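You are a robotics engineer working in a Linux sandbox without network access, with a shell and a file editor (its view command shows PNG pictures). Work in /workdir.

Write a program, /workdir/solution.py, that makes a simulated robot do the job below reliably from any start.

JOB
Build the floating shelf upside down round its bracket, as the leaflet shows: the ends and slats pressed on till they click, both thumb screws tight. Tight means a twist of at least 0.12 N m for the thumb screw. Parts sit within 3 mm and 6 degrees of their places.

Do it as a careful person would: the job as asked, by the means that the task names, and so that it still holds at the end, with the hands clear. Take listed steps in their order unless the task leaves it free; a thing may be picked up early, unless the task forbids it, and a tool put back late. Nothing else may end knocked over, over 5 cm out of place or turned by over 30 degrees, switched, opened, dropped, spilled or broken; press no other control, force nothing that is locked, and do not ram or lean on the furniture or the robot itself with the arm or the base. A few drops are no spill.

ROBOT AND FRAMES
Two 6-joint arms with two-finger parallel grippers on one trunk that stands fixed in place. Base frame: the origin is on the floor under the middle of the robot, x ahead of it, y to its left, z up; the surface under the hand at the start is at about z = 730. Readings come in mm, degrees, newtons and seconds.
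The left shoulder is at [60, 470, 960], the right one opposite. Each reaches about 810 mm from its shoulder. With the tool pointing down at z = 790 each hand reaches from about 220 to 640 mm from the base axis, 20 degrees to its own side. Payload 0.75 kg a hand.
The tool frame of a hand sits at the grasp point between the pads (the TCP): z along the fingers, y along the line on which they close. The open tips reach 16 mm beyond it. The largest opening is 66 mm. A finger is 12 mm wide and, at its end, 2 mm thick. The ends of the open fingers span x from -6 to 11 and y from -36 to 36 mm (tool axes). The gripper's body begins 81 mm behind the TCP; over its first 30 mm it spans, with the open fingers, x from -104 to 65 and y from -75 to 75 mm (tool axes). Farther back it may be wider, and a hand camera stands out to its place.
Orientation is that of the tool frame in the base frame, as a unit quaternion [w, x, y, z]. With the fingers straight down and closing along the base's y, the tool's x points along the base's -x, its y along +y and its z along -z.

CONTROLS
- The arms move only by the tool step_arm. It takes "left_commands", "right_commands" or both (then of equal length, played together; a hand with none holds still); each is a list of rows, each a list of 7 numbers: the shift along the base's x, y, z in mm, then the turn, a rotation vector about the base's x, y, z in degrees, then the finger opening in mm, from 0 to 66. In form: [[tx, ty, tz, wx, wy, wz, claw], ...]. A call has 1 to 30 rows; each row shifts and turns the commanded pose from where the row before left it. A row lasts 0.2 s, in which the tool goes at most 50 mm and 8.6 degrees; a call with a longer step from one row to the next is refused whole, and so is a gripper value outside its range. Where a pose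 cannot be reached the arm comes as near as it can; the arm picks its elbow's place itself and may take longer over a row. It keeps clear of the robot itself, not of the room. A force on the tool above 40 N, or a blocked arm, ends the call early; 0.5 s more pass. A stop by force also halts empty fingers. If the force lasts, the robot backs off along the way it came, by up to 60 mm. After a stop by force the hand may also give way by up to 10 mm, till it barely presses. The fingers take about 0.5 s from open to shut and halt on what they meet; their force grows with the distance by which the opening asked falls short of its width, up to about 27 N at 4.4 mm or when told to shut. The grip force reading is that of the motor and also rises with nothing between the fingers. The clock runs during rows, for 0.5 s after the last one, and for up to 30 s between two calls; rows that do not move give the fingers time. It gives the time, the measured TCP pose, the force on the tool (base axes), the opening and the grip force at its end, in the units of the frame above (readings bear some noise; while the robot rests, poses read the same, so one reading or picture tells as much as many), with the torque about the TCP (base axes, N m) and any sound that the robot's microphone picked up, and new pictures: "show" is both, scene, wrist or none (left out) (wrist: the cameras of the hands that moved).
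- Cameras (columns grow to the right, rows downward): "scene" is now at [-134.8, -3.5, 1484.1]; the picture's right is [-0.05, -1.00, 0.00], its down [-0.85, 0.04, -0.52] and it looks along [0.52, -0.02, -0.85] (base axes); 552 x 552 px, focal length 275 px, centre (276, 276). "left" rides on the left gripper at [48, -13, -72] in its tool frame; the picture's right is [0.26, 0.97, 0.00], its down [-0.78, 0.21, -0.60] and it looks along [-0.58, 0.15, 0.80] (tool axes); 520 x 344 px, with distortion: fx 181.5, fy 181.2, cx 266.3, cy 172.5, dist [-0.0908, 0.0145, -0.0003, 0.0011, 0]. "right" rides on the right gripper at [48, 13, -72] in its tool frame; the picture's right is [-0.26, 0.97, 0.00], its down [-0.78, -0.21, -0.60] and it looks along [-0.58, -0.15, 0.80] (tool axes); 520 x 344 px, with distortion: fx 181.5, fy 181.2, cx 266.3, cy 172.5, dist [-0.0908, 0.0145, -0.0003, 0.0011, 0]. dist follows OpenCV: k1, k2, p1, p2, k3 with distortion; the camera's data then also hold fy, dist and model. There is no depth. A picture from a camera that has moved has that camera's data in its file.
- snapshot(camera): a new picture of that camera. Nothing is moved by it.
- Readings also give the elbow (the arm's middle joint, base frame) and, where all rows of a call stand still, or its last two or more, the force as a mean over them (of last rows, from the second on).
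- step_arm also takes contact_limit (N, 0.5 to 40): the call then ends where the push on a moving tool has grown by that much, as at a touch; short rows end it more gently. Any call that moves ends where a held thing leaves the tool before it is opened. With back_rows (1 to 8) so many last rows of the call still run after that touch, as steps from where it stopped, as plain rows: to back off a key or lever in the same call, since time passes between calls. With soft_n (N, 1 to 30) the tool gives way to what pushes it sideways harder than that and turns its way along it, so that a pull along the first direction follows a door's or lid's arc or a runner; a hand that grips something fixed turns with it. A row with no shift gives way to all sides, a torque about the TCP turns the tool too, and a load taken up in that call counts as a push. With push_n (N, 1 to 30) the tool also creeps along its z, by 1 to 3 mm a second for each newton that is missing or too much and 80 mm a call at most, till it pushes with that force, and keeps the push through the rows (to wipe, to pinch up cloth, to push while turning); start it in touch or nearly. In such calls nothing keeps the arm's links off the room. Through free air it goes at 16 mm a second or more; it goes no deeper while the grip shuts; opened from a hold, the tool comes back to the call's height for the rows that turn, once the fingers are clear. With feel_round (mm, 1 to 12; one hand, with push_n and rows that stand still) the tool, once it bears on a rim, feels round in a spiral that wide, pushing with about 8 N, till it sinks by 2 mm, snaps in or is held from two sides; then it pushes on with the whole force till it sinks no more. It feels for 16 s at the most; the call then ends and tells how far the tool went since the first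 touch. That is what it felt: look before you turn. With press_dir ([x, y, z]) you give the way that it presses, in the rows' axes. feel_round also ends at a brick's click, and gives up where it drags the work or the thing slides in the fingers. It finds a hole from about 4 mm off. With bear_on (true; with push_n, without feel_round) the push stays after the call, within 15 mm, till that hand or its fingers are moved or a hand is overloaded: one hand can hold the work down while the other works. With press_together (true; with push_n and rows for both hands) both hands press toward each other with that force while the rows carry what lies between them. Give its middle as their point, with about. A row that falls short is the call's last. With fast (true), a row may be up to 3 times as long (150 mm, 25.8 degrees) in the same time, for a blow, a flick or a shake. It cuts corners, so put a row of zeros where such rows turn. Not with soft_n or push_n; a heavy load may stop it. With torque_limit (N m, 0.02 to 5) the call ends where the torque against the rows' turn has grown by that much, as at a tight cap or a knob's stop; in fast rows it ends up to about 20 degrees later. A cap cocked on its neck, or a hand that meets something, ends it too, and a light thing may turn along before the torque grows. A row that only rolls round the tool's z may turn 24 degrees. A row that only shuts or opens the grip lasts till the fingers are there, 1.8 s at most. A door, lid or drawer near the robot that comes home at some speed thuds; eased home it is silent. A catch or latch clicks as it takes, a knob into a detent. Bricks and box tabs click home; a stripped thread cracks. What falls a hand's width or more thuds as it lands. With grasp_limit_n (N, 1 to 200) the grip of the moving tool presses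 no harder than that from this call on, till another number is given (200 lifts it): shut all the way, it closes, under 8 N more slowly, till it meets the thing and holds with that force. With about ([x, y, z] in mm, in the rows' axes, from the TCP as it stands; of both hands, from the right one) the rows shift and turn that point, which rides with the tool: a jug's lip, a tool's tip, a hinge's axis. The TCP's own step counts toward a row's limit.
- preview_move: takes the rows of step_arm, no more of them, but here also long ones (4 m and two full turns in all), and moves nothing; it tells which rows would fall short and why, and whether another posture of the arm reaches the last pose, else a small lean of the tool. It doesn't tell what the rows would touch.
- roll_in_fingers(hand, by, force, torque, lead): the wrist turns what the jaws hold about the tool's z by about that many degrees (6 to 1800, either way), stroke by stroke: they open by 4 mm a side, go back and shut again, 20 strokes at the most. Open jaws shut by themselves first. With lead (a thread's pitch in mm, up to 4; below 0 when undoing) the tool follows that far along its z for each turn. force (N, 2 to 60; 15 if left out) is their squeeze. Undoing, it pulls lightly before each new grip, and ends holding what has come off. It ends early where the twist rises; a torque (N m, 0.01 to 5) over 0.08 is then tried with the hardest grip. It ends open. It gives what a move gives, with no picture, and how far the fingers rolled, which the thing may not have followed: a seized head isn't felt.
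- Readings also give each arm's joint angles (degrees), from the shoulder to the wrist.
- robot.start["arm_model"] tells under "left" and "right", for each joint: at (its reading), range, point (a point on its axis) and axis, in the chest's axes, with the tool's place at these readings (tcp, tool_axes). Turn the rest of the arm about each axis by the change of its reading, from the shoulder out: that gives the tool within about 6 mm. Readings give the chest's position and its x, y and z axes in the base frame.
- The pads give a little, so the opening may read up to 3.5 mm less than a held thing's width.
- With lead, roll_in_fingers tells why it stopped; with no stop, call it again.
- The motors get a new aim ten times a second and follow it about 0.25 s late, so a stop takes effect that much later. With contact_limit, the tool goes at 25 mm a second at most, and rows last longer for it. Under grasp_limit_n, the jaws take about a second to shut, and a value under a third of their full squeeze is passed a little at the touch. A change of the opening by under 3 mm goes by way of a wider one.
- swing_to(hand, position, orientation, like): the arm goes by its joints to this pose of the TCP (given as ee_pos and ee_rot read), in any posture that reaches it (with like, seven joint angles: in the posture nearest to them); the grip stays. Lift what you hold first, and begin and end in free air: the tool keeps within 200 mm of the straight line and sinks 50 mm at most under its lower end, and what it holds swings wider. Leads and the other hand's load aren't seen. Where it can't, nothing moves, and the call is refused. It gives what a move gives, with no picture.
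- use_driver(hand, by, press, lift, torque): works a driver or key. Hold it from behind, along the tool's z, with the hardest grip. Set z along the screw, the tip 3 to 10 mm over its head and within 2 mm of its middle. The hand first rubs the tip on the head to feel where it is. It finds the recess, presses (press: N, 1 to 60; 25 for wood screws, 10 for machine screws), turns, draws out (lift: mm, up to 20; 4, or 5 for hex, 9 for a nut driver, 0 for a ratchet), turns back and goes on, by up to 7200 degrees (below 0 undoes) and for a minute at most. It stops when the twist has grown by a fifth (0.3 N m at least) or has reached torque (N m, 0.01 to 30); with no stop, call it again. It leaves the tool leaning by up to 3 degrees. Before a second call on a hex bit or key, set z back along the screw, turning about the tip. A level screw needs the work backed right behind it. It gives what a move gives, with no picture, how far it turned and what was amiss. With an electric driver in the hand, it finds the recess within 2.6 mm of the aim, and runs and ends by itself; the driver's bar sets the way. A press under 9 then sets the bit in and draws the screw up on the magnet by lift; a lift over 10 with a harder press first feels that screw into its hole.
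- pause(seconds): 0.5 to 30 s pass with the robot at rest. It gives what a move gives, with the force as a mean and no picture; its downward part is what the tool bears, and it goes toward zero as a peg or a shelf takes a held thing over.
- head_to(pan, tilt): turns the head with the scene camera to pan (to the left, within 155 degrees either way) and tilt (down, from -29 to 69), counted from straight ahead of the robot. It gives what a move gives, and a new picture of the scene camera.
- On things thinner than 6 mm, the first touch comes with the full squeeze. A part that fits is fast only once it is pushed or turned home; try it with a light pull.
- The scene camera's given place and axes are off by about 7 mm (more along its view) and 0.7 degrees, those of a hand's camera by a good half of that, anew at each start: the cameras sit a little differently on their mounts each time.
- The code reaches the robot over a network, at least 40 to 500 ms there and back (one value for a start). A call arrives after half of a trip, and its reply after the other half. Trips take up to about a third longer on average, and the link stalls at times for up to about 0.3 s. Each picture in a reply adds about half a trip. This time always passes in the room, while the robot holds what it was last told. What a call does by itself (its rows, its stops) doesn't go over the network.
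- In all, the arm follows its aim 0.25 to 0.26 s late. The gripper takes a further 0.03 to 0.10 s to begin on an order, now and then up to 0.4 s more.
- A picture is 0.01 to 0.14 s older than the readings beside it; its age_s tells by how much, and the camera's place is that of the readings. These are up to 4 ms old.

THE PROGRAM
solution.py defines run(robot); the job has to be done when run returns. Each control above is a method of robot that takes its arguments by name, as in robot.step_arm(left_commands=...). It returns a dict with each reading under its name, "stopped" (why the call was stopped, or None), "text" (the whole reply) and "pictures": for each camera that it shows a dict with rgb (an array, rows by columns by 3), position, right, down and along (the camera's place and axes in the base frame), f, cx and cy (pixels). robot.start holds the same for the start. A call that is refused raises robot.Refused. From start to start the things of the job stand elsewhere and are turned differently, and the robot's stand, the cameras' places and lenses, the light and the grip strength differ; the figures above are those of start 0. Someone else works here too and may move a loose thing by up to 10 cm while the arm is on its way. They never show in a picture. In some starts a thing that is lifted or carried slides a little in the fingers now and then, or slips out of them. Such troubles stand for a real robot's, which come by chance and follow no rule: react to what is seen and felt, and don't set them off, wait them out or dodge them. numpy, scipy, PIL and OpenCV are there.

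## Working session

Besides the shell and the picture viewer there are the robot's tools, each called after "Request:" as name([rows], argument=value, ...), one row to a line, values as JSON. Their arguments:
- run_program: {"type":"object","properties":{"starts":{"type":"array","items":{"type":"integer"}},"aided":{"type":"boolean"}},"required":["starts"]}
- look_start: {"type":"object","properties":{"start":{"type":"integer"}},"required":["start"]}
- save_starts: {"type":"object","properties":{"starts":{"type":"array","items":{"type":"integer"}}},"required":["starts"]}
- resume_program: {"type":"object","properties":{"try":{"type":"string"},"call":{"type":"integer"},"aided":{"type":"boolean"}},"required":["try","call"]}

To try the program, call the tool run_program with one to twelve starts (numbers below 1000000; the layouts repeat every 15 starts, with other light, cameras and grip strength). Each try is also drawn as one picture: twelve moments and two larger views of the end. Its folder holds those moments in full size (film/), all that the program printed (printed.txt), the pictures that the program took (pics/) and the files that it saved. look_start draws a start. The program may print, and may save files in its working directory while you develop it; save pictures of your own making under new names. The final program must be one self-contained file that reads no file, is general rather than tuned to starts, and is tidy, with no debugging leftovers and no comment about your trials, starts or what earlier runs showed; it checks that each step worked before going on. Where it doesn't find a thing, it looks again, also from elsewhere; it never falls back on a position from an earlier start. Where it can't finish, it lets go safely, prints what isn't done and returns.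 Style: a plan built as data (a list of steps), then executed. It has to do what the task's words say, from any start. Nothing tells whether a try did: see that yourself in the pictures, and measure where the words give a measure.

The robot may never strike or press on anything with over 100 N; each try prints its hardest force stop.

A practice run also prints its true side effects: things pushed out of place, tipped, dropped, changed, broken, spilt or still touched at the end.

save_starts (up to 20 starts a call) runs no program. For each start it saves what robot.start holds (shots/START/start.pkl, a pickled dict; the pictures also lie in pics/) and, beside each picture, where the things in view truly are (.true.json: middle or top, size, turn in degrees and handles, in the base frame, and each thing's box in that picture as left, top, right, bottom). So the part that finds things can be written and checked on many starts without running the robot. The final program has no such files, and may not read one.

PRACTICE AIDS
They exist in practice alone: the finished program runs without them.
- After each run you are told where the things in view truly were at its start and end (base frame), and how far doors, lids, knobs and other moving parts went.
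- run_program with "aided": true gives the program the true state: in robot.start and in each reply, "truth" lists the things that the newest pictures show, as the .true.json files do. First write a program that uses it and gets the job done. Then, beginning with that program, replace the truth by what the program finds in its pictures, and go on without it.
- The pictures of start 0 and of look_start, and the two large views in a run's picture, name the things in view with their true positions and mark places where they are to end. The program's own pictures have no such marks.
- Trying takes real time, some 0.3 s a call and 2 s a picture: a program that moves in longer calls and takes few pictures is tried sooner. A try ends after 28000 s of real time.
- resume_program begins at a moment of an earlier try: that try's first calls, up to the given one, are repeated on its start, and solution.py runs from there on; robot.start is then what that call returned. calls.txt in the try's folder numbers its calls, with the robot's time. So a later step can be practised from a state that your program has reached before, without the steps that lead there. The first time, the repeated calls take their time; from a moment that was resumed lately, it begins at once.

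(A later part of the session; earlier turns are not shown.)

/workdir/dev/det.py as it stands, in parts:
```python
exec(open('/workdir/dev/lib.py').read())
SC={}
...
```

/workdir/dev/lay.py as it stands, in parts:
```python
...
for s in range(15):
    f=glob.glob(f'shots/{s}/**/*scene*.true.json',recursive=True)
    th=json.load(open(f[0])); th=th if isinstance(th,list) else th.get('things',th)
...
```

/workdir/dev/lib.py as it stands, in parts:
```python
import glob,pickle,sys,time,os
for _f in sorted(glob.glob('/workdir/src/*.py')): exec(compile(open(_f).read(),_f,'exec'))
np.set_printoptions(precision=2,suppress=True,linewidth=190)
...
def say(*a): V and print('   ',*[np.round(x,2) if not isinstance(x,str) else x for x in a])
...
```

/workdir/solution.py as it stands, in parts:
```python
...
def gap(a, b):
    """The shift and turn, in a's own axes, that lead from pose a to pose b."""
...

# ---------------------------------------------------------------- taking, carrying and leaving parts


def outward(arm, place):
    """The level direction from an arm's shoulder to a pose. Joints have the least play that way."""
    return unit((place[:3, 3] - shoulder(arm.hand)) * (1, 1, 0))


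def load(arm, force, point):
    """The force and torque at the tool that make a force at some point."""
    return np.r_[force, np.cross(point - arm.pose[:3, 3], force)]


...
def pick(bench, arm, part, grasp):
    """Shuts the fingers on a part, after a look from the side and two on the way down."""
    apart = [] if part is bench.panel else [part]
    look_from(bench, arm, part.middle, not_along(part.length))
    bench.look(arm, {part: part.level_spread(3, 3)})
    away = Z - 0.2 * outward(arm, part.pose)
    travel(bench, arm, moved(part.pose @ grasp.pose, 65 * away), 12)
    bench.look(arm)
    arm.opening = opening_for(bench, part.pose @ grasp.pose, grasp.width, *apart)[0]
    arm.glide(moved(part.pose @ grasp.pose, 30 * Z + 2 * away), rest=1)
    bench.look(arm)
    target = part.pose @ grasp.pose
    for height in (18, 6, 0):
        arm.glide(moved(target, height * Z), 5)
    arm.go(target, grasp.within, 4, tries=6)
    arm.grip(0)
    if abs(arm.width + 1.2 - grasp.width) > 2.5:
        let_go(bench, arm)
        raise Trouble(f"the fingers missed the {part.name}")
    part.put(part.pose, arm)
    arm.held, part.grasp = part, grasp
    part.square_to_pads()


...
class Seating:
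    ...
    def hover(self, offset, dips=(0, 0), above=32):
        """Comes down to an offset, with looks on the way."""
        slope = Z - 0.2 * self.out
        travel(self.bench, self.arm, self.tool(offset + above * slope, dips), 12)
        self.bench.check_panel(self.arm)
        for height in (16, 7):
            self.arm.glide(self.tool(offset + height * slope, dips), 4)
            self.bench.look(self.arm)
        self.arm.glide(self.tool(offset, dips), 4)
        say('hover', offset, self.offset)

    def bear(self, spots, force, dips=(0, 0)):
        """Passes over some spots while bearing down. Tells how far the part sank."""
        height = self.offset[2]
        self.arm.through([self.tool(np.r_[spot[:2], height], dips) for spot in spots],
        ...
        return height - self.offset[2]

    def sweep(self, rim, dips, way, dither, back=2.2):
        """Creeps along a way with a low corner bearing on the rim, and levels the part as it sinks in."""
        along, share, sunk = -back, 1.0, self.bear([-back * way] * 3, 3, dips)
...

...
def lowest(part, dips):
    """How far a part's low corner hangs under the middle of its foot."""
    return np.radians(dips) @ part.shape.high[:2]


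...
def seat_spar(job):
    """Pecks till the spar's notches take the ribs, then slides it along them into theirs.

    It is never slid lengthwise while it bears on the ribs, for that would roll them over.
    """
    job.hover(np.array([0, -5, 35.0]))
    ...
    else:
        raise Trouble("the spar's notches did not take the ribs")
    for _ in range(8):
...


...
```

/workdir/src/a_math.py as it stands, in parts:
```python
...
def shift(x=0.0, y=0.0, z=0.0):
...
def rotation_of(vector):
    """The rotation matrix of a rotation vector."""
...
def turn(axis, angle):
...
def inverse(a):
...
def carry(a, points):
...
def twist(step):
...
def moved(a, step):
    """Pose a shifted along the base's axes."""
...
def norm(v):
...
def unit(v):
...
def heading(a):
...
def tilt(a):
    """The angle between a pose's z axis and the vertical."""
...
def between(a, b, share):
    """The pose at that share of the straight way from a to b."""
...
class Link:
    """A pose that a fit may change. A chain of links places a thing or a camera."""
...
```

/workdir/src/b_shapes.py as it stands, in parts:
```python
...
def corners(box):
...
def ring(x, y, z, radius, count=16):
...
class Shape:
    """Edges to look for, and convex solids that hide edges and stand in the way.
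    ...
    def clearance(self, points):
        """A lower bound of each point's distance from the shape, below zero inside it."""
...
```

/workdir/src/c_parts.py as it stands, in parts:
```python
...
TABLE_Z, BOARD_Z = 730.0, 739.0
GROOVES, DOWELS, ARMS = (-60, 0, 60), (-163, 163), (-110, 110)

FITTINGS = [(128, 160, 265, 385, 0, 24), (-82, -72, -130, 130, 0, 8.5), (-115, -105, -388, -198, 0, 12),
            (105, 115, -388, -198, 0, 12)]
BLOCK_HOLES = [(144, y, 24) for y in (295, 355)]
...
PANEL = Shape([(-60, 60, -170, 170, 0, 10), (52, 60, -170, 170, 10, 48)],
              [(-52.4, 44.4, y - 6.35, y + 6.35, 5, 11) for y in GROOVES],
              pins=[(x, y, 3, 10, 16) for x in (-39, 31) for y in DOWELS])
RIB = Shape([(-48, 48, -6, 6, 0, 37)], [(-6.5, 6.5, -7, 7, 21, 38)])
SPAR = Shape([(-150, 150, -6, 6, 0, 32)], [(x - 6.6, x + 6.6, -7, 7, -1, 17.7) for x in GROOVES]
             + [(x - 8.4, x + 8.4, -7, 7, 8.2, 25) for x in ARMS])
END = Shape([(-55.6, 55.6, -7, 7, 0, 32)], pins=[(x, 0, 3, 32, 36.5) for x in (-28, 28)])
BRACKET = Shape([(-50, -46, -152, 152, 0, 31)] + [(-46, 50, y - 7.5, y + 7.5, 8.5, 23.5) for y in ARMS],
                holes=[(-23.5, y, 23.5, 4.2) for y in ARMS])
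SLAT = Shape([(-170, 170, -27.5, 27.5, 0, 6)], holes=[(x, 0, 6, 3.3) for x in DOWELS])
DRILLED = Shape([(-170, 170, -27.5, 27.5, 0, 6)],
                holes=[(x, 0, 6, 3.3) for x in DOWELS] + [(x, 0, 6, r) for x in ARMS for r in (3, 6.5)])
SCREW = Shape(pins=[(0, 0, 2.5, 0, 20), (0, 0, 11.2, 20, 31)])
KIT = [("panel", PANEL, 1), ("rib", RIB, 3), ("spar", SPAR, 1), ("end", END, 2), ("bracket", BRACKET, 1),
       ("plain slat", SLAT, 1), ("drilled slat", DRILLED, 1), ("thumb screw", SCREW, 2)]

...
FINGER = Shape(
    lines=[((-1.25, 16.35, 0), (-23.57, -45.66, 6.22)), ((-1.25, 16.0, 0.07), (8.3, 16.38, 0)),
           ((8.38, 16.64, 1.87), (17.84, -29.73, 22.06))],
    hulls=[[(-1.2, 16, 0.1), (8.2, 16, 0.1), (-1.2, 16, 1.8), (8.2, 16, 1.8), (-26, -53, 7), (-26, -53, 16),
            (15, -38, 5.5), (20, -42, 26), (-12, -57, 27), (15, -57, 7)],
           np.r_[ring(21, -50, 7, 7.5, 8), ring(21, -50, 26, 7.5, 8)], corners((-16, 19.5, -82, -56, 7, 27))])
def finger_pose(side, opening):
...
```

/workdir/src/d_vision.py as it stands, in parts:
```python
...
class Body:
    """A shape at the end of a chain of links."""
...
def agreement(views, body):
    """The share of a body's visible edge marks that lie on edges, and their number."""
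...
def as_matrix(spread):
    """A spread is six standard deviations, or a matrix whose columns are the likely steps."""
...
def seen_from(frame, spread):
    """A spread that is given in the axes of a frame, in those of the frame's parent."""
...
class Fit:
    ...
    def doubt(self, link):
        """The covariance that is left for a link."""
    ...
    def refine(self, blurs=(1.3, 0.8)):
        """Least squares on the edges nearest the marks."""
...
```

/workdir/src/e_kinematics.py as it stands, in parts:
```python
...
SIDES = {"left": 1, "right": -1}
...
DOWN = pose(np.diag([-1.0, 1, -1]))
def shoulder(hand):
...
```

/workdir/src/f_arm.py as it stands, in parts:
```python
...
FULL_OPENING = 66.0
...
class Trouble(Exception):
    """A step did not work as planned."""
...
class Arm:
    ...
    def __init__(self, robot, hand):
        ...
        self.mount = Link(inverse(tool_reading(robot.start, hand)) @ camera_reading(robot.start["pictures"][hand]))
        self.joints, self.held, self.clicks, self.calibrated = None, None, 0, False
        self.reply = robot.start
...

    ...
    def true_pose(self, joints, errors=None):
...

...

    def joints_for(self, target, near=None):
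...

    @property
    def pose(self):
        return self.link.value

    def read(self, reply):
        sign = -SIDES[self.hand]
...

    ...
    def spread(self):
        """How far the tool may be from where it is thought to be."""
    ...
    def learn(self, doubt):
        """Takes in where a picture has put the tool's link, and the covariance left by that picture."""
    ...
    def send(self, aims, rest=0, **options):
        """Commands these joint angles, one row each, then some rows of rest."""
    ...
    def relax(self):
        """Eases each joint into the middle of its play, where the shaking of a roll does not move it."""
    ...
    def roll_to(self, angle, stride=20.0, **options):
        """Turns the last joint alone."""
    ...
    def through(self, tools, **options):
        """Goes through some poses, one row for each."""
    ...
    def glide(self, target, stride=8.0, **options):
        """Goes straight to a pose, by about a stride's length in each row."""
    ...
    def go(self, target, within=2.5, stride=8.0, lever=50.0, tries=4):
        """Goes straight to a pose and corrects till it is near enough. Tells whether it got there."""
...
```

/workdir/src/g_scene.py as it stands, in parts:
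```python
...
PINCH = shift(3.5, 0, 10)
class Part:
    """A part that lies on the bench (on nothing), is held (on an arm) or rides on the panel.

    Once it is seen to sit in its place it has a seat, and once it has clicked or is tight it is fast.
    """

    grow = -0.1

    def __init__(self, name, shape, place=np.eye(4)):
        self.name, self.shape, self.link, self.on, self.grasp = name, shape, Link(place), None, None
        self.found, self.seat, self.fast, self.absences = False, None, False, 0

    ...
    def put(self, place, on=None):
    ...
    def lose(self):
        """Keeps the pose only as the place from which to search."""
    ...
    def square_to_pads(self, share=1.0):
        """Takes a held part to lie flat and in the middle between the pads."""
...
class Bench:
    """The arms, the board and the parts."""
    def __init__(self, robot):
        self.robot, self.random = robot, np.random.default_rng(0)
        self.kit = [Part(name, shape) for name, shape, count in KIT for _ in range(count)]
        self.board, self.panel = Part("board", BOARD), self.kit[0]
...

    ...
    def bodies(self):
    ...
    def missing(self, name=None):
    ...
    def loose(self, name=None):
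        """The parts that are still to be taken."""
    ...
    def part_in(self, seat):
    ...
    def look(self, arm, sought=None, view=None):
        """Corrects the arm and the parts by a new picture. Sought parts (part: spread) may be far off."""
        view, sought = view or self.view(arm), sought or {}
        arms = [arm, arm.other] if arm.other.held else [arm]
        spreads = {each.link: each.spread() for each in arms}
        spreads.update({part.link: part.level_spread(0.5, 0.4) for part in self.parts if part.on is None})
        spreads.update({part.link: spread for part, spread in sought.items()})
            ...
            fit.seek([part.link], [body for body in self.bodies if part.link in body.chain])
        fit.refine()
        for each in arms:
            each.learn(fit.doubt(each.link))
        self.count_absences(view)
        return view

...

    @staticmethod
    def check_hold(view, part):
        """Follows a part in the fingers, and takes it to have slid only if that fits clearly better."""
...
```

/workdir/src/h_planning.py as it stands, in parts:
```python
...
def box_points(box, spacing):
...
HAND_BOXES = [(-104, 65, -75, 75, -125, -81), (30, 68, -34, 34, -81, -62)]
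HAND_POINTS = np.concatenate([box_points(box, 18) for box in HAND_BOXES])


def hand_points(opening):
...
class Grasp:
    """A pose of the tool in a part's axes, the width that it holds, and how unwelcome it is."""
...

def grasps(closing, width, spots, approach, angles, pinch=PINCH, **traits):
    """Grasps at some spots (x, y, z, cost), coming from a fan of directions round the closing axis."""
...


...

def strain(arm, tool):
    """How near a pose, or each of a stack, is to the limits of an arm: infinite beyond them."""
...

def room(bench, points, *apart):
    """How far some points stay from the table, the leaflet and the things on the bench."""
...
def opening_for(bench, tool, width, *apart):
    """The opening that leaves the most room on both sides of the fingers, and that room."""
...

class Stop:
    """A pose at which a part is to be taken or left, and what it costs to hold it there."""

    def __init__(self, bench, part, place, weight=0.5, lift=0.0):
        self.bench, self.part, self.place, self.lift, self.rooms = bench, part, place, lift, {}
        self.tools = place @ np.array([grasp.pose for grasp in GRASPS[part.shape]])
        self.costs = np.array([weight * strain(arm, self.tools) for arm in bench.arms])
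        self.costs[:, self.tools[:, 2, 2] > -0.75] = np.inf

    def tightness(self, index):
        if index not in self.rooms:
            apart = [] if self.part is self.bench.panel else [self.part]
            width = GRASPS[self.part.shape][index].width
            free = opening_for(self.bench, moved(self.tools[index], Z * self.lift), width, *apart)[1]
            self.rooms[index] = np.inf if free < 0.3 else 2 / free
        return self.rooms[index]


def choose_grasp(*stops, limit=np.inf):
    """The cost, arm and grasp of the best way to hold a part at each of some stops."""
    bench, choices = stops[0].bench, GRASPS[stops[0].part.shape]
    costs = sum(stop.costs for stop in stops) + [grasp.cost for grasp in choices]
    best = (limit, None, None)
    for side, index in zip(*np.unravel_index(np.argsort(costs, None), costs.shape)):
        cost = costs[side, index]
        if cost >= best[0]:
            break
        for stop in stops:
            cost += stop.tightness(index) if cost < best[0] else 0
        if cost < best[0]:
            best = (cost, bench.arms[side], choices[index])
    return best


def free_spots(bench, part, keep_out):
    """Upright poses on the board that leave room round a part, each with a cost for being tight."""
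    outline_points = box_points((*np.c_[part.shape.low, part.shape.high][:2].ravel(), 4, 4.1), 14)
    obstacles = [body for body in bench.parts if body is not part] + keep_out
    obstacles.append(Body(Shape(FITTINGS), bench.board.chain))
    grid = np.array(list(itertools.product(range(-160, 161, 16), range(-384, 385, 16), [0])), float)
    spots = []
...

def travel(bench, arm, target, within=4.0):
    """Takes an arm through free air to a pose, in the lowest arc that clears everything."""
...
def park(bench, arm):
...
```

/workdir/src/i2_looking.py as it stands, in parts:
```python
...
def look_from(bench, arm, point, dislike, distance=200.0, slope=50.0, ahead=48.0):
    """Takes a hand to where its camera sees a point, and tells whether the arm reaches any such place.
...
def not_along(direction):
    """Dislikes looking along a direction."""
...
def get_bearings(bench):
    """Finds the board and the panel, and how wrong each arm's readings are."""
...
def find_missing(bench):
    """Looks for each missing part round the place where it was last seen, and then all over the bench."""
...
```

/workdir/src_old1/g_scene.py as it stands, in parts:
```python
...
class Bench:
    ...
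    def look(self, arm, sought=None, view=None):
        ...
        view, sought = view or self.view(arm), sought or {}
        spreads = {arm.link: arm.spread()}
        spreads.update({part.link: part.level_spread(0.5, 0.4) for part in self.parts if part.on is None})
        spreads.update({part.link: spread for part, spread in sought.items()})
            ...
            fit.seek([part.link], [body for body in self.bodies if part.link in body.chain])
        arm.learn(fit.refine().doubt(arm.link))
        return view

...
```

```bash
cd /workdir && export OMP_NUM_THREADS=1 OPENBLAS_NUM_THREADS=1 && python - <<'E'
def sub(f,a,b,n=1):
    t=open('src/'+f).read(); assert t.count(a)>=1,(f,a); open('src/'+f,'w').write(t.replace(a,b) if n==0 else t.replace(a,b,n))
def cut(f,a,b,new):
    t=open('src/'+f).read(); i=t.index(a); j=t.index(b,i) if b else len(t); open('src/'+f,'w').write(t[:i]+new+t[j:])
sub('g_scene.py','''        arms = [arm, arm.other] if arm.other.held else [arm]
        spreads = {each.link: each.spread() for each in arms}
''','''        spreads = {arm.link: arm.spread()}
''')
sub('g_scene.py','''        fit.refine()
        for each in arms:
            each.learn(fit.doubt(each.link))
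''','''        arm.learn(fit.refine().doubt(arm.link))
''')
sub('g_scene.py','''        self.name, self.shape, self.link, self.on, self.grasp = name, shape, Link(place), None, None
''','''        self.name, self.shape, self.link, self.on = name, shape, Link(place), None
        self.grasp, self.refuge = None, None
''')
sub('g_scene.py','''    Once it is seen to sit in its place it has a seat, and once it has clicked or is tight it is fast.
''','''    While it is held it has a grasp, and a refuge where it can be left. Once it is seen to sit in its
    place it has a seat, and once it has clicked or is tight it is fast.
''')
sub('g_scene.py','''        self.robot, self.random = robot, np.random.default_rng(0)
''','''        self.robot, self.random, self.surveyed = robot, np.random.default_rng(0), False
''')
sub('f_arm.py','''        self.joints, self.held, self.clicks, self.calibrated = None, None, 0, False''','''        self.joints, self.held, self.clicks = None, None, 0''')
sub('f_arm.py','''    def read(self, reply):''','''    @property
    def torque(self):
        return np.array(self.reply[self.hand + "_ft_torque"])

    def read(self, reply):''')
cut('h_planning.py','def grasps(closing','def strain(','''def grasps(closing, width, spots, approach, angles, **traits):
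    """Grasps at some spots (x, y, z, cost), coming from a fan of directions round the closing axis."""
    result = []
    for (*spot, cost), angle, side in itertools.product(spots, angles, (1, -1)):
        along = rotation_of(closing * angle) @ approach
        axes = np.stack([np.cross(closing * side, along), closing * side, along], 1)
        result.append(Grasp(pose(axes, spot) @ inverse(PINCH), width, cost + (angle / 30) ** 2, **traits))
    return result


def flat_grasps(shape, height, places):
    """Grasps across the height of a part that lies on either side."""
    return [grasp for side in (1, -1) for grasp in grasps(
        Z, height, [(x, side * (over - shape.high[1]), height / 2, abs(x) / 40 + over / 4) for x in places for over in (8, 10)],
        -side * Y, (0, -12, 12, -24, 24))]


FAN = (0, -10, 10, -18, 18, -25, 25, -30, 30, -35, 35)
ROUND = ring(0, 0, 0, 1, 12)[:6]
GRASPS = {
    RIB: grasps(Y, 12, [(x, 0, z, z > 25) for x in (-19, 19) for z in (22, 28)], -Z, FAN)
    + flat_grasps(RIB, 37, (-24, 24)),
    END: grasps(Y, 14, [(x, 0, z, z > 20) for x in (-22, 22) for z in (18, 24)], -Z, FAN)
    + flat_grasps(END, 32, (-14, 14)),
    SPAR: grasps(Y, 12, [(x, 0, z, abs(x) / 30 + (z > 20)) for x in (-85, -30, 30, 85) for z in (18, 24)], -Z, FAN)
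    + flat_grasps(SPAR, 32, (-85, -30, 30, 85)),
    BRACKET: grasps(X, 4, [(-48, y, 17, abs(y) / 15) for y in (-20, 20)], -Z, FAN, droop=0.6),
    SLAT: grasps(Y, 55, [(x, 0, 8.5, abs(x) / 20) for x in (-30, 0, 30)], -Z, FAN[:5], droop=0.3, within=1.2),
    SCREW: [grasp for closing in ROUND for grasp in
            grasps(closing, 22.4, [(0, 0, 27.5, 0), (0, 0, 30, 1)], -Z, (0, -15, 15, -28, 28, -38, 38, -48, 48))
            + grasps(closing, 5, [(0, 0, 9, 0)], Z, (0, -18, 18, -33, 33))],
    PANEL: grasps(X, 8, [(56, y, 36, abs(y) / 100) for y in range(-150, 151, 50)], -Z, FAN)
    + grasps(Y, 47.3, [(x, y, z, 2) for x in (-36, 0) for y in (-30, 30) for z in (12.5, 13.8)], -Z, FAN),
}
GRASPS[DRILLED] = GRASPS[SLAT]


def alike(shape, place):
    """The poses in which a shape looks the same as in this one."""
    return [place @ turn(Z, angle) for angle in range(0, 360, {SCREW: 30, BRACKET: 360}.get(shape, 180))]


''')
cut('h_planning.py','class Stop:','def travel(','''class Stop:
    """A pose at which a part is to be taken or left, and what each grasp costs each arm there."""

    def __init__(self, bench, part, place, weight=0.5, lift=0.0):
        self.bench, self.part, self.place, self.lift, self.rooms = bench, part, place, lift, {}
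        self.tools = place @ np.array([grasp.pose for grasp in GRASPS[part.shape]])
        self.costs = np.array([weight * strain(arm, self.tools) for arm in bench.arms])
        self.costs[:, tilt(self.tools) < 127] = np.inf

    def extra(self, _, index):
        """What a grasp costs besides, for lack of room. This takes long to work out."""
        if index not in self.rooms:
            apart = [] if self.part is self.bench.panel else [self.part]
            width = GRASPS[self.part.shape][index].width
            free = opening_for(self.bench, moved(self.tools[index], Z * self.lift), width, *apart)[1]
            self.rooms[index] = np.inf if free < 0.3 else 2 / free
        return self.rooms[index]


def hands_apart(still, width, moving, opening):
    """How far a hand that comes to a pose along its fingers stays from one that holds still."""
    points = np.concatenate([carry(inverse(still) @ moving @ shift(z=-back), hand_points(opening)) for back in (0, 25)])
    fingers = min(FINGER.clearance(carry(inverse(finger_pose(side, width)), points)).min() for side in (-1, 1))
    return min(fingers, HAND_SHAPE.clearance(points).min() - 18)


class Passing:
    """Stands for a stop at which one hand takes a part that it then passes to the other, turned over."""

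    def __init__(self, stop):
        self.stop, self.bench, self.part, self.place, self.ways = stop, stop.bench, stop.part, stop.place, {}
        self.givers = [list(itertools.islice(ranked(stop, side), 12)) for side in (1, 0)]
        self.costs = np.array([np.full(len(stop.tools), givers[0][0] + 4 if givers else np.inf) for givers in self.givers])

    def extra(self, side, index):
        if (side, index) not in self.ways:
            taker, taken, best = self.bench.arms[side], GRASPS[self.part.shape][index], (np.inf,)
            for cost, given in self.givers[side]:
                cost -= self.givers[side][0][0]
                if cost < best[0] and given.pose[:3, 2] @ taken.pose[:3, 2] < 0.1:
                    apart = min(hands_apart(a.pose, a.width, b.pose, b.width + 16) for a, b in ((given, taken), (taken, given)))
                    if apart > 4 and cost + 12 / apart < best[0]:
                        awkward, place = meeting_place((taker.other, given), (taker, taken))
                        best = min(best, (cost + 12 / apart + awkward, given, place), key=lambda way: way[0])
            self.ways[side, index] = best
        return self.ways[side, index][0]


def meeting_place(*holds):
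    """The cost and the pose of a part in the air where both arms hold it most easily, each from its side."""
    middle = np.mean([(grasp.pose @ PINCH)[:3, 3] for _, grasp in holds], 0)
    places, costs = IN_THE_AIR @ shift(*-middle), 0
    for arm, grasp in holds:
        tools = places @ grasp.pose
        costs = costs + 0.5 * strain(arm, tools) + 0.1 * strain(arm, tools @ shift(z=-STAND_OFF))
        costs = costs + 2 * (1 + tools[:, 1, 2] * SIDES[arm.hand]) + (abs(arm.joints_for(tools)[:, 3]) / 120) ** 4
    best = np.nan_to_num(costs, nan=np.inf, posinf=np.inf).argmin()
    return np.nan_to_num(costs[best], nan=np.inf, posinf=np.inf), places[best]


def ranked(stop, side):
    """The grasps that an arm can use at a stop, each with its cost, roughly the best first."""
    choices = GRASPS[stop.part.shape]
    costs = stop.costs[side] + [grasp.cost for grasp in choices]
    usable = [k for k in np.argsort(costs)[:np.isfinite(costs).sum()] if np.isfinite(stop.extra(side, k))]
    return sorted(((costs[k] + stop.extra(side, k), choices[k]) for k in usable), key=lambda choice: choice[0])


Leg = collections.namedtuple("Leg", "cost arm grasp start goal", defaults=(None,) * 4)


def cheapest(legs):
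    return min(legs, key=lambda leg: leg.cost, default=Leg(np.inf))


def best_leg(start, goal, limit=np.inf):
    """The best arm and grasp with which to carry a part from one stop to another."""
    choices = GRASPS[start.part.shape]
    costs, best = start.costs + goal.costs + [grasp.cost for grasp in choices], Leg(np.inf)
    for side, index in zip(*np.unravel_index(np.argsort(costs, None), costs.shape)):
        cost = costs[side, index]
        if cost >= min(best.cost, limit):
            break
        for stop in (goal, start):
            cost += stop.extra(side, index) if cost < min(best.cost, limit) else 0
        if cost < min(best.cost, limit):
            best = Leg(cost, start.bench.arms[side], choices[index], start, goal)
    return best


def bushes(bench):
    """The empty bushes of the seated slat, as poses in the panel's axes."""
    taken = [part.pose[:2, 3] for part in bench.parts if part.shape is SCREW]
    return [part.link.value @ shift(x, 0, 6) for part in bench.parts if part.shape is DRILLED and part.fast for x in ARMS
            if all(norm(carry(part.pose, (x, 0, 6))[:2] - place) > 20 for place in taken)]


def resting_places(bench, part):
    """Upright poses in which a part may be left: a screw in a hole, and the bracket on its rail."""
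    board = bench.board.pose
    if part.shape is SCREW:
        holes = [board @ shift(*hole) @ shift(z=-BLOCK_DEPTH) for hole in BLOCK_HOLES]
        holes += [bench.panel.pose @ bush @ shift(z=-THREAD_START) for bush in bushes(bench)]
        return np.array([place for hole in holes for place in alike(SCREW, hole)])
    if part.shape is BRACKET:
        return board @ np.array([shift(x, y) for x in (-104, -98) for y in range(-45, 46, 9)])
    headings = np.array([turn(Z, angle) for angle in range(0, 360, 15)])
    places = np.array([shift(x, y) for x in range(-160, 161, 16) for y in range(-384, 385, 16)])[:, None] @ headings
    reach = abs(places[..., :2, :2] @ part.shape.corners[:, :2].T + places[..., :2, 3:]).max(-1)
    return board @ places[(reach < (172, 397)).all(-1)]


def free_spots(bench, part, keep_out):
    """Poses in which a part may be left with room round it, each with a cost for being tight."""
    places, upright = resting_places(bench, part), part.shape not in (SCREW, BRACKET)
    places = places[bench.random.permutation(len(places))[:8000]]
    rim = box_points((*np.c_[part.shape.low, part.shape.high][:2].ravel(), 4, 4.1), 14) if upright else part.shape.points[::3]
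    points = places[:, None, :3, 3] + rim @ places[:, :3, :3].transpose(0, 2, 1)
    obstacles = [other for other in bench.parts if other is not part and (part.shape is not SCREW or other in bench.loose())]
    obstacles += keep_out + [Body(Shape(FITTINGS), bench.board.chain)] * upright
    free = np.full(len(places), 60.0)
    for body in obstacles:
        free = np.minimum(free, body.shape.clearance(carry(inverse(body.pose), points.reshape(-1, 3))).reshape(len(places), -1).min(1))
    return [(25 / left, place) for left, place in zip(free, places) if left > (7 if upright else 1.5)]


def best_detour(start, keep_out, onward=()):
    """The best leg to a free spot. Its cost includes that of going on from there to one of some stops."""
    bench, part, options = start.bench, start.part, []
    own = np.array([grasp.cost for grasp in GRASPS[part.shape]])
    for cost, place in free_spots(bench, part, keep_out)[:1200]:
        stop, cost = Stop(bench, part, place), cost + norm(place[:3, 3] - start.place[:3, 3]) / 300
        later = min(((stop.costs + goal.costs + own).min() for goal in onward), default=0)
        options.append((cost + later + (start.costs + stop.costs + own).min(), cost, stop))
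    best = Leg(np.inf)
    for tried, (least, cost, stop) in enumerate(sorted(options, key=lambda option: option[0])):
        if least >= best.cost - 0.5 or (tried > 50 and best.arm) or tried > 400:
            break
        leg = best_leg(start, stop, best.cost - cost)
        if leg.arm:
            cost += leg.cost
            cost += cheapest(best_leg(stop, goal, best.cost - cost) for goal in onward).cost if onward else 0
            best = cheapest([best, leg._replace(cost=cost)])
    return best


''')
sub('h_planning.py','''HAND_POINTS = np.concatenate([box_points(box, 18) for box in HAND_BOXES])
''','''HAND_SHAPE, HAND_POINTS = Shape(HAND_BOXES), np.concatenate([box_points(box, 18) for box in HAND_BOXES])
IN_THE_AIR = np.array([pose(matrix, (380, 0, 950)) for matrix in Rotation.random(2500, random_state=0).as_matrix()])
STAND_OFF = 130.0
''')
sub('c_parts.py','''GROOVES, DOWELS, ARMS''','''BLOCK_DEPTH, THREAD_START, THREAD_END = 20.0, 14.0, 20.0
GROOVES, DOWELS, ARMS''')
E
cat > src/j_handling.py <<'E'
# ---------------------------------------------------------------- taking, carrying and leaving parts


def outward(arm, place):
    """The level direction from an arm's shoulder to a pose. Joints have the least play that way."""
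    return unit((place[:3, 3] - shoulder(arm.hand)) * (1, 1, 0))


def load(arm, force, point):
    """The force and torque at the tool that make a force at some point."""
    return np.r_[force, np.cross(point - arm.pose[:3, 3], force)]


def tool_for(arm, place):
    return place @ inverse(arm.held.link.value)


def holds(arm, width):
    return abs(arm.width + 1.2 - width) < min(2.5, width / 2)


def take_hold(arm, part, grasp, refuge):
    part.put(part.pose, arm)
    arm.held, part.grasp, part.refuge = part, grasp, refuge
    part.square_to_pads()


def pick(bench, arm, part, grasp):
    """Shuts the fingers on a part, after a look from the side and two on the way down."""
    apart = [] if part is bench.panel else [part]
    look_from(bench, arm, part.middle, not_along(part.length))
    bench.check(arm, part, 3)
    away = Z - 0.2 * outward(arm, part.pose)
    travel(bench, arm, moved(part.pose @ grasp.pose, 65 * away), 12)
    bench.check(arm, part, 0.7)
    arm.opening = opening_for(bench, part.pose @ grasp.pose, grasp.width, *apart)[0]
    arm.glide(moved(part.pose @ grasp.pose, 30 * Z + 2 * away), rest=1)
    bench.check(arm, part, 0.5)
    target = part.pose @ grasp.pose
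    for height in (18, 6, 0):
        arm.glide(moved(target, height * Z), 5)
    arm.go(target, grasp.within, 4, tries=6)
    say('at', part.name, gap(target, arm.pose))
    arm.grip(0)
    if not holds(arm, grasp.width):
        let_go(bench, arm)
        raise Trouble(f"the fingers missed the {part.name}")
    take_hold(arm, part, grasp, part.pose)


def let_go(bench, arm, on=None):
    """Opens the fingers no wider than they need, draws them off, and only then opens them wide."""
    part, arm.held = arm.held, None
    if part:
        part.put(part.pose, on)
    arm.grip(opening_for(bench, arm.pose, arm.width + 1.2, part)[0])
    arm.glide(moved(arm.pose, 45 * Z), 6)
    arm.grip(FULL_OPENING)


def lift(bench, arm):
    arm.glide(moved(arm.pose, 60 * Z), 8, rest=1)
    bench.look(arm)


def hand_over(bench, taker, grasp, place, refuge):
    """Has the other hand hold its part at a pose in the air, and takes it from there."""
    giver, part = taker.other, taker.other.held
    travel(bench, giver, tool_for(giver, place), 8)
    bench.look(giver)
    taker.opening = FULL_OPENING
    travel(bench, taker, part.pose @ grasp.pose @ shift(z=-STAND_OFF), 12)
    for back, size in ((70, 4), (35, 2), (18, 1.2)):
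        taker.glide(part.pose @ grasp.pose @ shift(z=-back), 8, rest=1)
        view = bench.look(taker, {part: seen_from(grasp.pose @ PINCH, np.repeat([size, 0.6 * size], 3))})
        taker.opening = min(grasp.width + 16, FULL_OPENING) if back < 70 else FULL_OPENING
    if agreement([view], part)[0] < 0.4:
        raise Trouble(f"the {part.name} is not seen well in the {giver.hand} hand")
    target = part.pose @ grasp.pose
    taker.glide(target, 4)
    taker.go(target, 2, 4)
    say('at', part.name, gap(target, taker.pose))
    taker.grip(0)
    if not holds(taker, grasp.width):
        raise Trouble(f"the {taker.hand} hand missed the {part.name}")
    giver.held = None
    take_hold(taker, part, grasp, refuge)
    giver.grip(giver.width + 16)
    giver.glide(giver.pose @ shift(z=-STAND_OFF), 8)
    park(bench, giver)
    bench.look(taker)


def set_out(bench, leg):
    """Gets a part off the bench and into the hand of a leg."""
    part, arm, grasp = leg.start.part, leg.arm, leg.grasp
    say('LEG', part.name, leg.cost, arm.hand, type(leg.start).__name__, gap(np.eye(4), grasp.pose).round(), leg.goal.place[:3, 3], heading(leg.goal.place))
    if isinstance(leg.start, Passing):
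        _, given, place = leg.start.ways[bench.arms.index(arm), GRASPS[part.shape].index(grasp)]
        pick(bench, arm.other, part, given)
        lift(bench, arm.other)
        hand_over(bench, arm, grasp, place, leg.goal.place)
    else:
        pick(bench, arm, part, grasp)
        lift(bench, arm)


def put_down(bench, arm, place):
    """Sets the held part down lightly, and looks where it has come to lie."""
    part, away = arm.held, Z - 0.15 * outward(arm, place)
    if part.shape is SCREW and stand_screw(bench, arm, place):
        return
    travel(bench, arm, tool_for(arm, moved(place, 50 * away)), 12)
    for height in (25, 10, 3):
        bench.look(arm)
        arm.glide(tool_for(arm, moved(place, height * away)), 5)
    for _ in range(3):
        height = part.pose[2, 3] - place[2, 3]
        arm.through([tool_for(arm, moved(place, height * Z))] * 2, push=load(arm, -2 * Z, part.middle))
        if part.pose[2, 3] - place[2, 3] > height - 0.8:
            break
    aside = (part.pose - place)[:3, 3] * (1, 1, 0)
    let_go(bench, arm)
    part.put(moved(place, aside))
    bench.check(arm, part, 1.8)


def starts_of(bench, part):
    """The ways to get hold of a part: as it lies, or else by way of the other hand."""
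    start = Stop(bench, part, part.pose)
    yield start
    yield Passing(start)


def in_zone(part, zone):
    return any(body.shape.clearance(carry(inverse(body.pose) @ part.pose, part.shape.points)).min() < 0 for body in zone)


def clear(bench, zone, parts):
    """Carries off those of some parts that reach into a zone, which is a list of bodies."""
    for part in parts:
        if in_zone(part, zone):
            leg = next((leg for start in starts_of(bench, part) if (leg := best_detour(start, zone)).arm), None)
            if leg is None:
                raise Trouble(f"there is no other place for the {part.name}")
            set_out(bench, leg)
            put_down(bench, leg.arm, leg.goal.place)


def best_route(bench, parts, goals):
    """The first leg of the best way to one of some stops: straight, by a free spot, or from hand to hand."""
    for starts in zip(*[starts_of(bench, part) for part in parts]):
        leg = Leg(np.inf)
        if isinstance(starts[0], Stop) or parts[0].shape is SCREW:
            for start, goal in itertools.product(starts, goals):
                leg = cheapest([leg, best_leg(start, goal, leg.cost)])
        if leg.cost > EASY_LEG:
            detour = cheapest(best_detour(start, [], goals) for start in starts)
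            leg = cheapest([leg, detour._replace(cost=detour.cost + DETOUR_COST)])
        if leg.arm:
            return leg
    raise Trouble(f"no hand can bring the {parts[0].name} to its place")


def fetch(bench, name, seat, lift_by=0.0):
    """Gets a loose part into a hand that reaches its seat. Gives the arm, and the seat turned to suit."""
    for _ in range(4):
        parts = bench.loose(name)
        seats = alike(parts[0].shape, seat)
        parts = [part for part in parts if in_zone(part, [Body(parts[0].shape.surround(8), [bench.panel.link, Link(seat)])])] or parts
        goals = [Stop(bench, parts[0], bench.panel.pose @ each, 1, lift_by) for each in seats]
        leg = best_route(bench, parts, goals)
        set_out(bench, leg)
        if leg.goal in goals:
            return leg.arm, seats[goals.index(leg.goal)]
        put_down(bench, leg.arm, leg.goal.place)
    raise Trouble(f"the {name} did not get to its place")


def drag(bench, target):
    """Slides the panel over the board toward a pose."""
    panel = bench.panel
    leg = best_leg(Stop(bench, panel, panel.pose), Stop(bench, panel, target, lift=80))
    if leg.arm is None:
        raise Trouble("no hand can slide the panel")
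    arm, height = leg.arm, panel.pose[2, 3]
    pick(bench, arm, panel, leg.grasp)
    goal = tool_for(arm, target)
    goal[2, 3] = arm.pose[2, 3]
    arm.glide(goal, 5, rest=2)
    arm.glide(moved(goal, (goal - arm.pose)[:3, 3] * (0.7, 0.7, 0)), 2, rest=2)
    let_go(bench, arm)
    panel.put(shift(*panel.pose[:2, 3], height) @ turn(Z, heading(panel.pose)))
    bench.check(arm, panel, 3)
E
python - <<'E'
import os; os.chdir('/workdir')
def sub(f,a,b,n=1):
    t=open('src/'+f).read(); assert t.count(a)>=1,(f,a); open('src/'+f,'w').write(t.replace(a,b) if n==0 else t.replace(a,b,n))
sub('b_shapes.py','''    @staticmethod
    def sample(edges):''','''    def surround(self, margin):
        """A box that leaves a margin round the shape."""
        return Shape([np.c_[self.low - margin, self.high + margin].ravel()])

    @staticmethod
    def sample(edges):''')
sub('j_handling.py','''leaving parts

''','''leaving parts

EASY_LEG, DETOUR_COST = 7.0, 1.5

''')
E
cat > src/k_seating.py <<'E'
# ---------------------------------------------------------------- seating parts on the panel


class Seating:
    """Moves a held part near its seat on the panel, or on another base.

    Offsets are in the seat's axes, with x and y counted away from the arm's shoulder. Dips are the
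    angles by which the far end and the far side of the part hang low.
    """

    def __init__(self, bench, arm, seat, base=None):
        self.bench, self.arm, self.part, self.seat, self.clicks = bench, arm, arm.held, seat, arm.clicks
        self.base = base or bench.panel
        way = outward(arm, self.place) @ self.place[:3, :3]
        self.signs, self.out = np.where(way < -1e-3, -1, 1), abs(way)
        self.signs[2] = 1
        self.side = np.cross(Z, self.out)

    @property
    def place(self):
        return self.base.pose @ self.seat

    @property
    def offset(self):
        return gap(self.place, self.part.pose)[:3] * self.signs

    @property
    def clicked(self):
        return self.arm.clicks > self.clicks

    def tool(self, offset, dips=(0, 0)):
        angles = -self.signs[1] * dips[1], self.signs[0] * dips[0], 0
        return tool_for(self.arm, self.place @ twist(np.r_[self.signs * offset, angles]))

    def check(self):
        if self.base is self.bench.panel:
            self.bench.check(self.arm, self.base)
        else:
            self.bench.look(self.arm)

    def hover(self, offset, dips=(0, 0), above=32):
        """Comes down to an offset, with looks on the way."""
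        slope = Z - 0.2 * self.out
        travel(self.bench, self.arm, self.tool(offset + above * slope, dips), 12)
        self.check()
        for height in (16, 7):
            self.arm.glide(self.tool(offset + height * slope, dips), 4)
            self.bench.look(self.arm)
        self.arm.glide(self.tool(offset, dips), 4)
        say('hover', offset, self.offset)

    def bear(self, spots, force, dips=(0, 0)):
        """Passes over some spots while bearing down. Tells how far the part sank."""
        height = self.offset[2]
        self.arm.through([self.tool(np.r_[spot[:2], height], dips) for spot in spots],
                         push=load(self.arm, -force * Z, self.part.pose[:3, 3]))
        say(' bear', spots[-1][:2], force, (gap(self.place, self.part.pose) * np.r_[self.signs, 1, 1, 1]).round(1), tru(self.arm, self.part.name[:4]))
        return height - self.offset[2]

    def sweep(self, rim, dips, way, dither, back=2.2):
        """Creeps along a way with a low corner bearing on the rim, and levels the part as it sinks in."""
        along, share, sunk = -back, 1.0, self.bear([-back * way] * 3, 3, dips)
        for _ in range(20):
            inside = self.offset[2] < rim - 2.2
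            share = max(0.0, share - 0.34 * inside)
            step = 0.8 * (sunk < 1 or share > 0)
            spots = [(along + step * k / 6) * way + np.sin(k * np.pi / 3) * dither for k in range(1, 7)]
            along, sunk = along + step, self.bear(spots, 3 + 1.5 * inside, np.multiply(dips, share))
            if self.clicked or along > 5 or (share == 0 and sunk < 1 and self.offset[2] < 2.5):
                break

    def leave(self):
        """Takes the load off, lets go, and gives the part's offset as it is then seen, if it is seen."""
        self.bear([self.offset] * 2, 1)
        let_go(self.bench, self.arm, self.base)
        self.part.fast = self.clicked
        return self.inspect()

    def inspect(self, spread=None):
        """Looks for the part in its seat, and gives how far its corners are from their places."""
        part = self.part
        left = part.link.value
        part.put(self.place, self.base)
        self.check()
        view = self.bench.look(self.arm, {part: spread or (0.8, 0.4, 2, 0.3, 100 / part.shape.high[0], 0.3)})
        misses = carry(part.link.value, part.shape.corners) - carry(self.seat, part.shape.corners)
        say('FINAL', part.name, gap(self.seat, part.link.value), 'high', misses[:, 2].max(), agreement([view], part))
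        if agreement([view], part)[0] < 0.48 and not part.fast:
            part.link.value = left
            part.lose()
            raise Trouble(f"the {part.name} is not seen in its place")
        return misses

    def settle(self):
        self.part.link.value = self.seat


def lowest(part, dips):
    """How far a part's low corner hangs under the middle of its foot."""
    return np.radians(dips) @ part.shape.high[:2]


def press(bench, point):
    """Presses on a point of the panel's axes with shut fingers. Tells whether a click was heard."""
    tools = np.array([shift(*point) @ turn(Z, way) @ turn(Y, lean) @ DOWN @ shift(-3.5, 0, -16.3)
                      for way in range(0, 360, 15) for lean in (0, 10, -10, 20, -20)])
    costs = np.array([strain(arm, bench.panel.pose @ tools) + 30 * (1 + tools[:, 2, 2]) for arm in bench.arms])
    side, index = np.unravel_index(costs.argmin(), costs.shape)
    arm, clicks = bench.arms[side], bench.arms[side].clicks
    park(bench, arm.other)
    travel(bench, arm, moved(bench.panel.pose @ tools[index], 40 * Z), 8)
    bench.check(arm, bench.panel)
    tool = bench.panel.pose @ tools[index]
    arm.grip(0)
    arm.glide(moved(tool, 4 * Z), 4)
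    for force in (5, 9, 14, 20):
        if arm.clicks == clicks:
            arm.through([moved(tool, Z * (arm.pose - tool)[2, 3])] * 3, push=load(arm, -force * Z, carry(bench.panel.pose, point)))
            say('press', force, (arm.pose - tool)[:3, 3], tru(arm, 'slat'))
    arm.through([arm.pose] * 2)
    arm.glide(moved(arm.pose, 45 * Z), 6)
    arm.grip(FULL_OPENING)
    bench.check(arm, bench.panel)
    return arm.clicks > clicks


def press_home(job, places):
    """Presses on the part at some places along its length till it clicks."""
    top = {END: 32}.get(job.part.shape, 6)
    for x in places:
        job.part.fast = job.part.fast or press(job.bench, carry(job.seat, (x, 0, top)))
    if not job.part.fast:
        raise Trouble(f"the {job.part.name} did not click")


def seat_rib(job):
    rim = 5 + lowest(job.part, (3, 3))
    job.hover((rim + 3) * Z - 2.8 * job.out, (3, 3))
    job.sweep(rim, (3, 3), job.out, 2.5 * job.side)
    job.bear([job.offset + 1.0 * X] * 3, 5)
    if job.leave()[:, 2].max() > 1.8:
        raise Trouble("the rib rides on the rim of its groove")


def seat_spar(job):
    """Pecks till the spar's notches take the ribs, then slides it along them into theirs.

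    It is never slid lengthwise while it bears on the ribs, for that would roll them over.
    """
    job.hover(np.array([0, -5, 35.0]))
    for tried, x in enumerate(np.resize([0, 0.7, -0.7, 0, 1.4, -1.4, 0.4, 2.1, -2.1], 27)):
        if tried:
            job.arm.glide(job.tool((x, -5, 42)), 4)
            if tried % 3 == 0:
                job.check()
            job.arm.glide(job.tool((x, -5, 35)), 3)
        stalls = 0
        while stalls < 2 and job.offset[2] > 25:
            stalls += job.bear([(x, -5)] * 2, 2.5 + stalls) < 1
        if job.offset[2] <= 25:
            break
    else:
        raise Trouble("the spar's notches did not take the ribs")
    for _ in range(8):
        if job.offset[2] < 15.5 or job.bear([(0, -4.5)] * 2, 4, (0, 2)) < 1:
            break
    job.sweep(14, (0, 2), Y, 0.8 * Y, 3.5)
    job.bear([(0, job.offset[1])] * 3, 6)
    if job.offset[2] > 6:
        raise Trouble("the ribs' notches did not take the spar")
    job.leave()


def seat_end(job):
    rim = 6 + lowest(job.part, (1, 2))
    job.hover((rim + 3) * Z - 2.8 * job.out, (1, 2), 40)
    job.sweep(rim, (1, 2), job.out, 2.5 * job.side)
    job.bear([job.offset] * 3, 8)
    if not job.clicked and job.offset[2] > 4:
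        raise Trouble("the end did not find its dowels")
    job.leave()
    press_home(job, (0,))


def seat_bracket(job):
    """Feels for the spar's windows with the arms' tips, held a little low, and slides the bracket in."""
    arm, part = job.arm, job.part

    def tool(x, y, z):
        return tool_for(arm, job.place @ shift(x + 50, y, z + 16) @ turn(Y, 2.5) @ shift(-50, 0, -16))

    def reach():
        """How far the arm that lags is from its place."""
        return (carry(inverse(job.place) @ part.pose, [(50, y, 16) for y in ARMS])[:, 0] - 50).min()

    travel(job.bench, arm, tool(MOUTH - 14, 0, 25), 8)
    job.check()
    try:
        for y in (0, 1, -1, 0, 2, -2, 0.5, -0.5):
            arm.glide(tool(MOUTH - 9, y, 8), 4)
            job.check()
            arm.glide(tool(MOUTH - 4, y, 3), 3)
            job.bench.look(arm)
            for k in range(7):
                arm.through([tool(MOUTH + min(k, 3) - 0.5, y + side, 2.5 - 0.8 * k) for side in (0.7, -0.7, 0)], push=np.zeros(6))
            arm.glide(tool(MOUTH + 8, y, -1), 1.5, push=np.zeros(6))
            job.check()
            say('bracket', y, reach(), tru(arm, 'bracket', 'panel'))
            if reach() > MOUTH + 4:
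                break
        else:
            raise Trouble("the bracket's arms did not find the windows")
        for x in (-30, -20, -10, -3, 0, 0, 0, 0):
            if x or abs(job.offset[0]) > 0.7:
                arm.glide(tool(x, 0, -0.03 * (x - MOUTH)), 2)
                job.check()
                say('slide', x, gap(job.place, part.pose), tru(arm, 'bracket', 'panel'))
        if reach() < -3:
            raise Trouble("the bracket stuck on its way in")
    except Trouble:
        if holds(arm, part.grasp.width):
            arm.glide(tool(MOUTH - 12, 0, 0), 3)
        raise
    job.leave()


def seat_slat(job):
    dips = (0, -3.5)
    job.hover(np.array([0, -0.5, 8.0]), dips, 40)
    job.bear([(0, 0)] * 3, 2.5, dips)
    for radius in (0.8, 1.4, 2.0, 1.0):
        if not job.clicked:
            job.bear(ring(0, 0, 0, radius, 8), 3, dips)
    job.leave()
    press_home(job, (150, -150))


def sink_screw(job, depth):
    """Feels for a hole with the screw's tip, lowers the screw into it and lets go. Gives its depth."""
    arm, part = job.arm, job.part
    job.hover(3 * Z, above=40)
    for radius in (0, 0.7, 1.2, 1.7, 2.2, 2.7, 1.5):
        if job.offset[2] > -2:
            job.bear(ring(0, 0, 0, radius, 6), 1.5)
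    if job.offset[2] <= -2:
        arm.glide(job.tool(-8 * Z), 1.5)
        job.bench.look(arm)
    if job.offset[2] > -4:
        raise Trouble("the thumb screw did not find its hole")
    for z in (-13, -depth):
        arm.glide(job.tool(z * Z), 1.5)
    job.bear([(0, 0)] * 2, 1)
    let_go(job.bench, arm, job.base)
    job.seat = job.seat @ shift(z=-depth)
    job.inspect((0.3, 0.3, 3.5, 1, 1, 0))


def seat_screw(job):
    sink_screw(job, THREAD_START + 2)
    job.seat = job.seat @ shift(z=job.offset[2])


def stand_screw(bench, arm, place):
    """If a pose is that of a screw in a bush or in the block, stands the held screw there."""
    holes = [(bench.panel, bush, THREAD_START + 2) for bush in bushes(bench)]
    for base, hole, depth in holes + [(bench.board, shift(*hole), BLOCK_DEPTH - 1) for hole in BLOCK_HOLES]:
        if norm((base.pose @ hole - place)[:2, 3]) < 6:
            sink_screw(Seating(bench, arm, hole @ turn(Z, heading(inverse(base.pose @ hole) @ place)), base), depth)
            return True
    return False


# ---------------------------------------------------------------- tightening

STROKE, KNOB_OPENING, TIGHT = 160.0, 42.0, 0.13


class Winder:
    """Turns a thumb screw that stands in its bush, stroke by stroke, with the fingers straight down."""

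    def __init__(self, bench, screw):
        self.bench, self.screw = bench, screw
        tools = np.array(alike(SCREW, screw.pose @ shift(z=37.5) @ DOWN))
        self.arm = min(bench.arms, key=lambda arm: strain(arm, tools).min())

    @property
    def depth(self):
        return (self.screw.seat - self.screw.link.value)[2, 3]

    def tool(self, roll, aside=0.0):
        joints = self.arm.joints_for(self.screw.pose @ shift(z=37.5) @ DOWN)
        if np.isnan(joints).any():
            raise Trouble("no hand reaches the thumb screw")
        return self.arm.true_pose(np.r_[joints[:5], roll]) @ shift(-aside)

    def approach(self):
        arm = self.arm
        park(self.bench, arm.other)
        travel(self.bench, arm, moved(self.tool(-STROKE), 35 * Z), 8)
        self.measure(2.5)
        arm.opening = KNOB_OPENING
        arm.glide(moved(self.tool(-STROKE), 8 * Z), 4)

    def measure(self, spread):
        self.bench.check(self.arm, self.bench.panel)
        view = self.bench.look(self.arm, {self.screw: (0, 0, spread, 0, 0, 0)})
        say('depth', self.depth, agreement([view], self.screw), tru(self.arm, 'screw', 'panel'))

    def grip(self, aside=0.0, within=1.5):
        """Shuts the fingers on the knob, which may lie aside of the axis, where it fills more of the pads."""
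        arm = self.arm
        self.measure(1)
        tool = self.tool(arm.joints[5], aside)
        if arm.miss(tool, 0) > within + 0.5:
            arm.go(tool, within, 3, lever=0, tries=6)
            arm.relax()
        say('grip', gap(tool, arm.pose))
        arm.grip(0)
        if not holds(arm, 22.4):
            raise Trouble("the fingers missed the thumb screw")

    def stroke(self):
        """Turns the screw on, and tells whether the twist has risen to that of a tight screw."""
        arm = self.arm
        self.grip()
        try:
            arm.roll_to(STROKE, 20 if self.depth < THREAD_END - 2 else 8, torque_limit=TIGHT)
            resists = False
        except Trouble:
            resists = "torque" in str(arm.reply["stopped"])
        say('stroke', resists, arm.joints[5], arm.torque, arm.width)
        arm.grip(KNOB_OPENING)
        arm.roll_to(-STROKE)
        return resists

    def restart(self):
        """Lifts a screw that has dropped past the start of its thread, and lowers it upright."""
        self.grip()
        for depth in (THREAD_START - 5, THREAD_START + 2):
            self.screw.link.value = self.screw.seat @ shift(z=-depth)
            self.arm.glide(self.tool(self.arm.joints[5]), 1.5, rest=1)
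        self.arm.grip(KNOB_OPENING)
        self.arm.relax()
        self.measure(3)

    def finish(self):
        """A stop by torque winds back, so the last turn runs on till the pads slip. Tells whether it bit."""
        arm = self.arm
        self.grip(3.5, 1.0)
        arm.roll_to(arm.aim[5] + 20, 2)
        bites = abs(arm.torque[2]) > TIGHT + 0.03 and holds(arm, 22.4)
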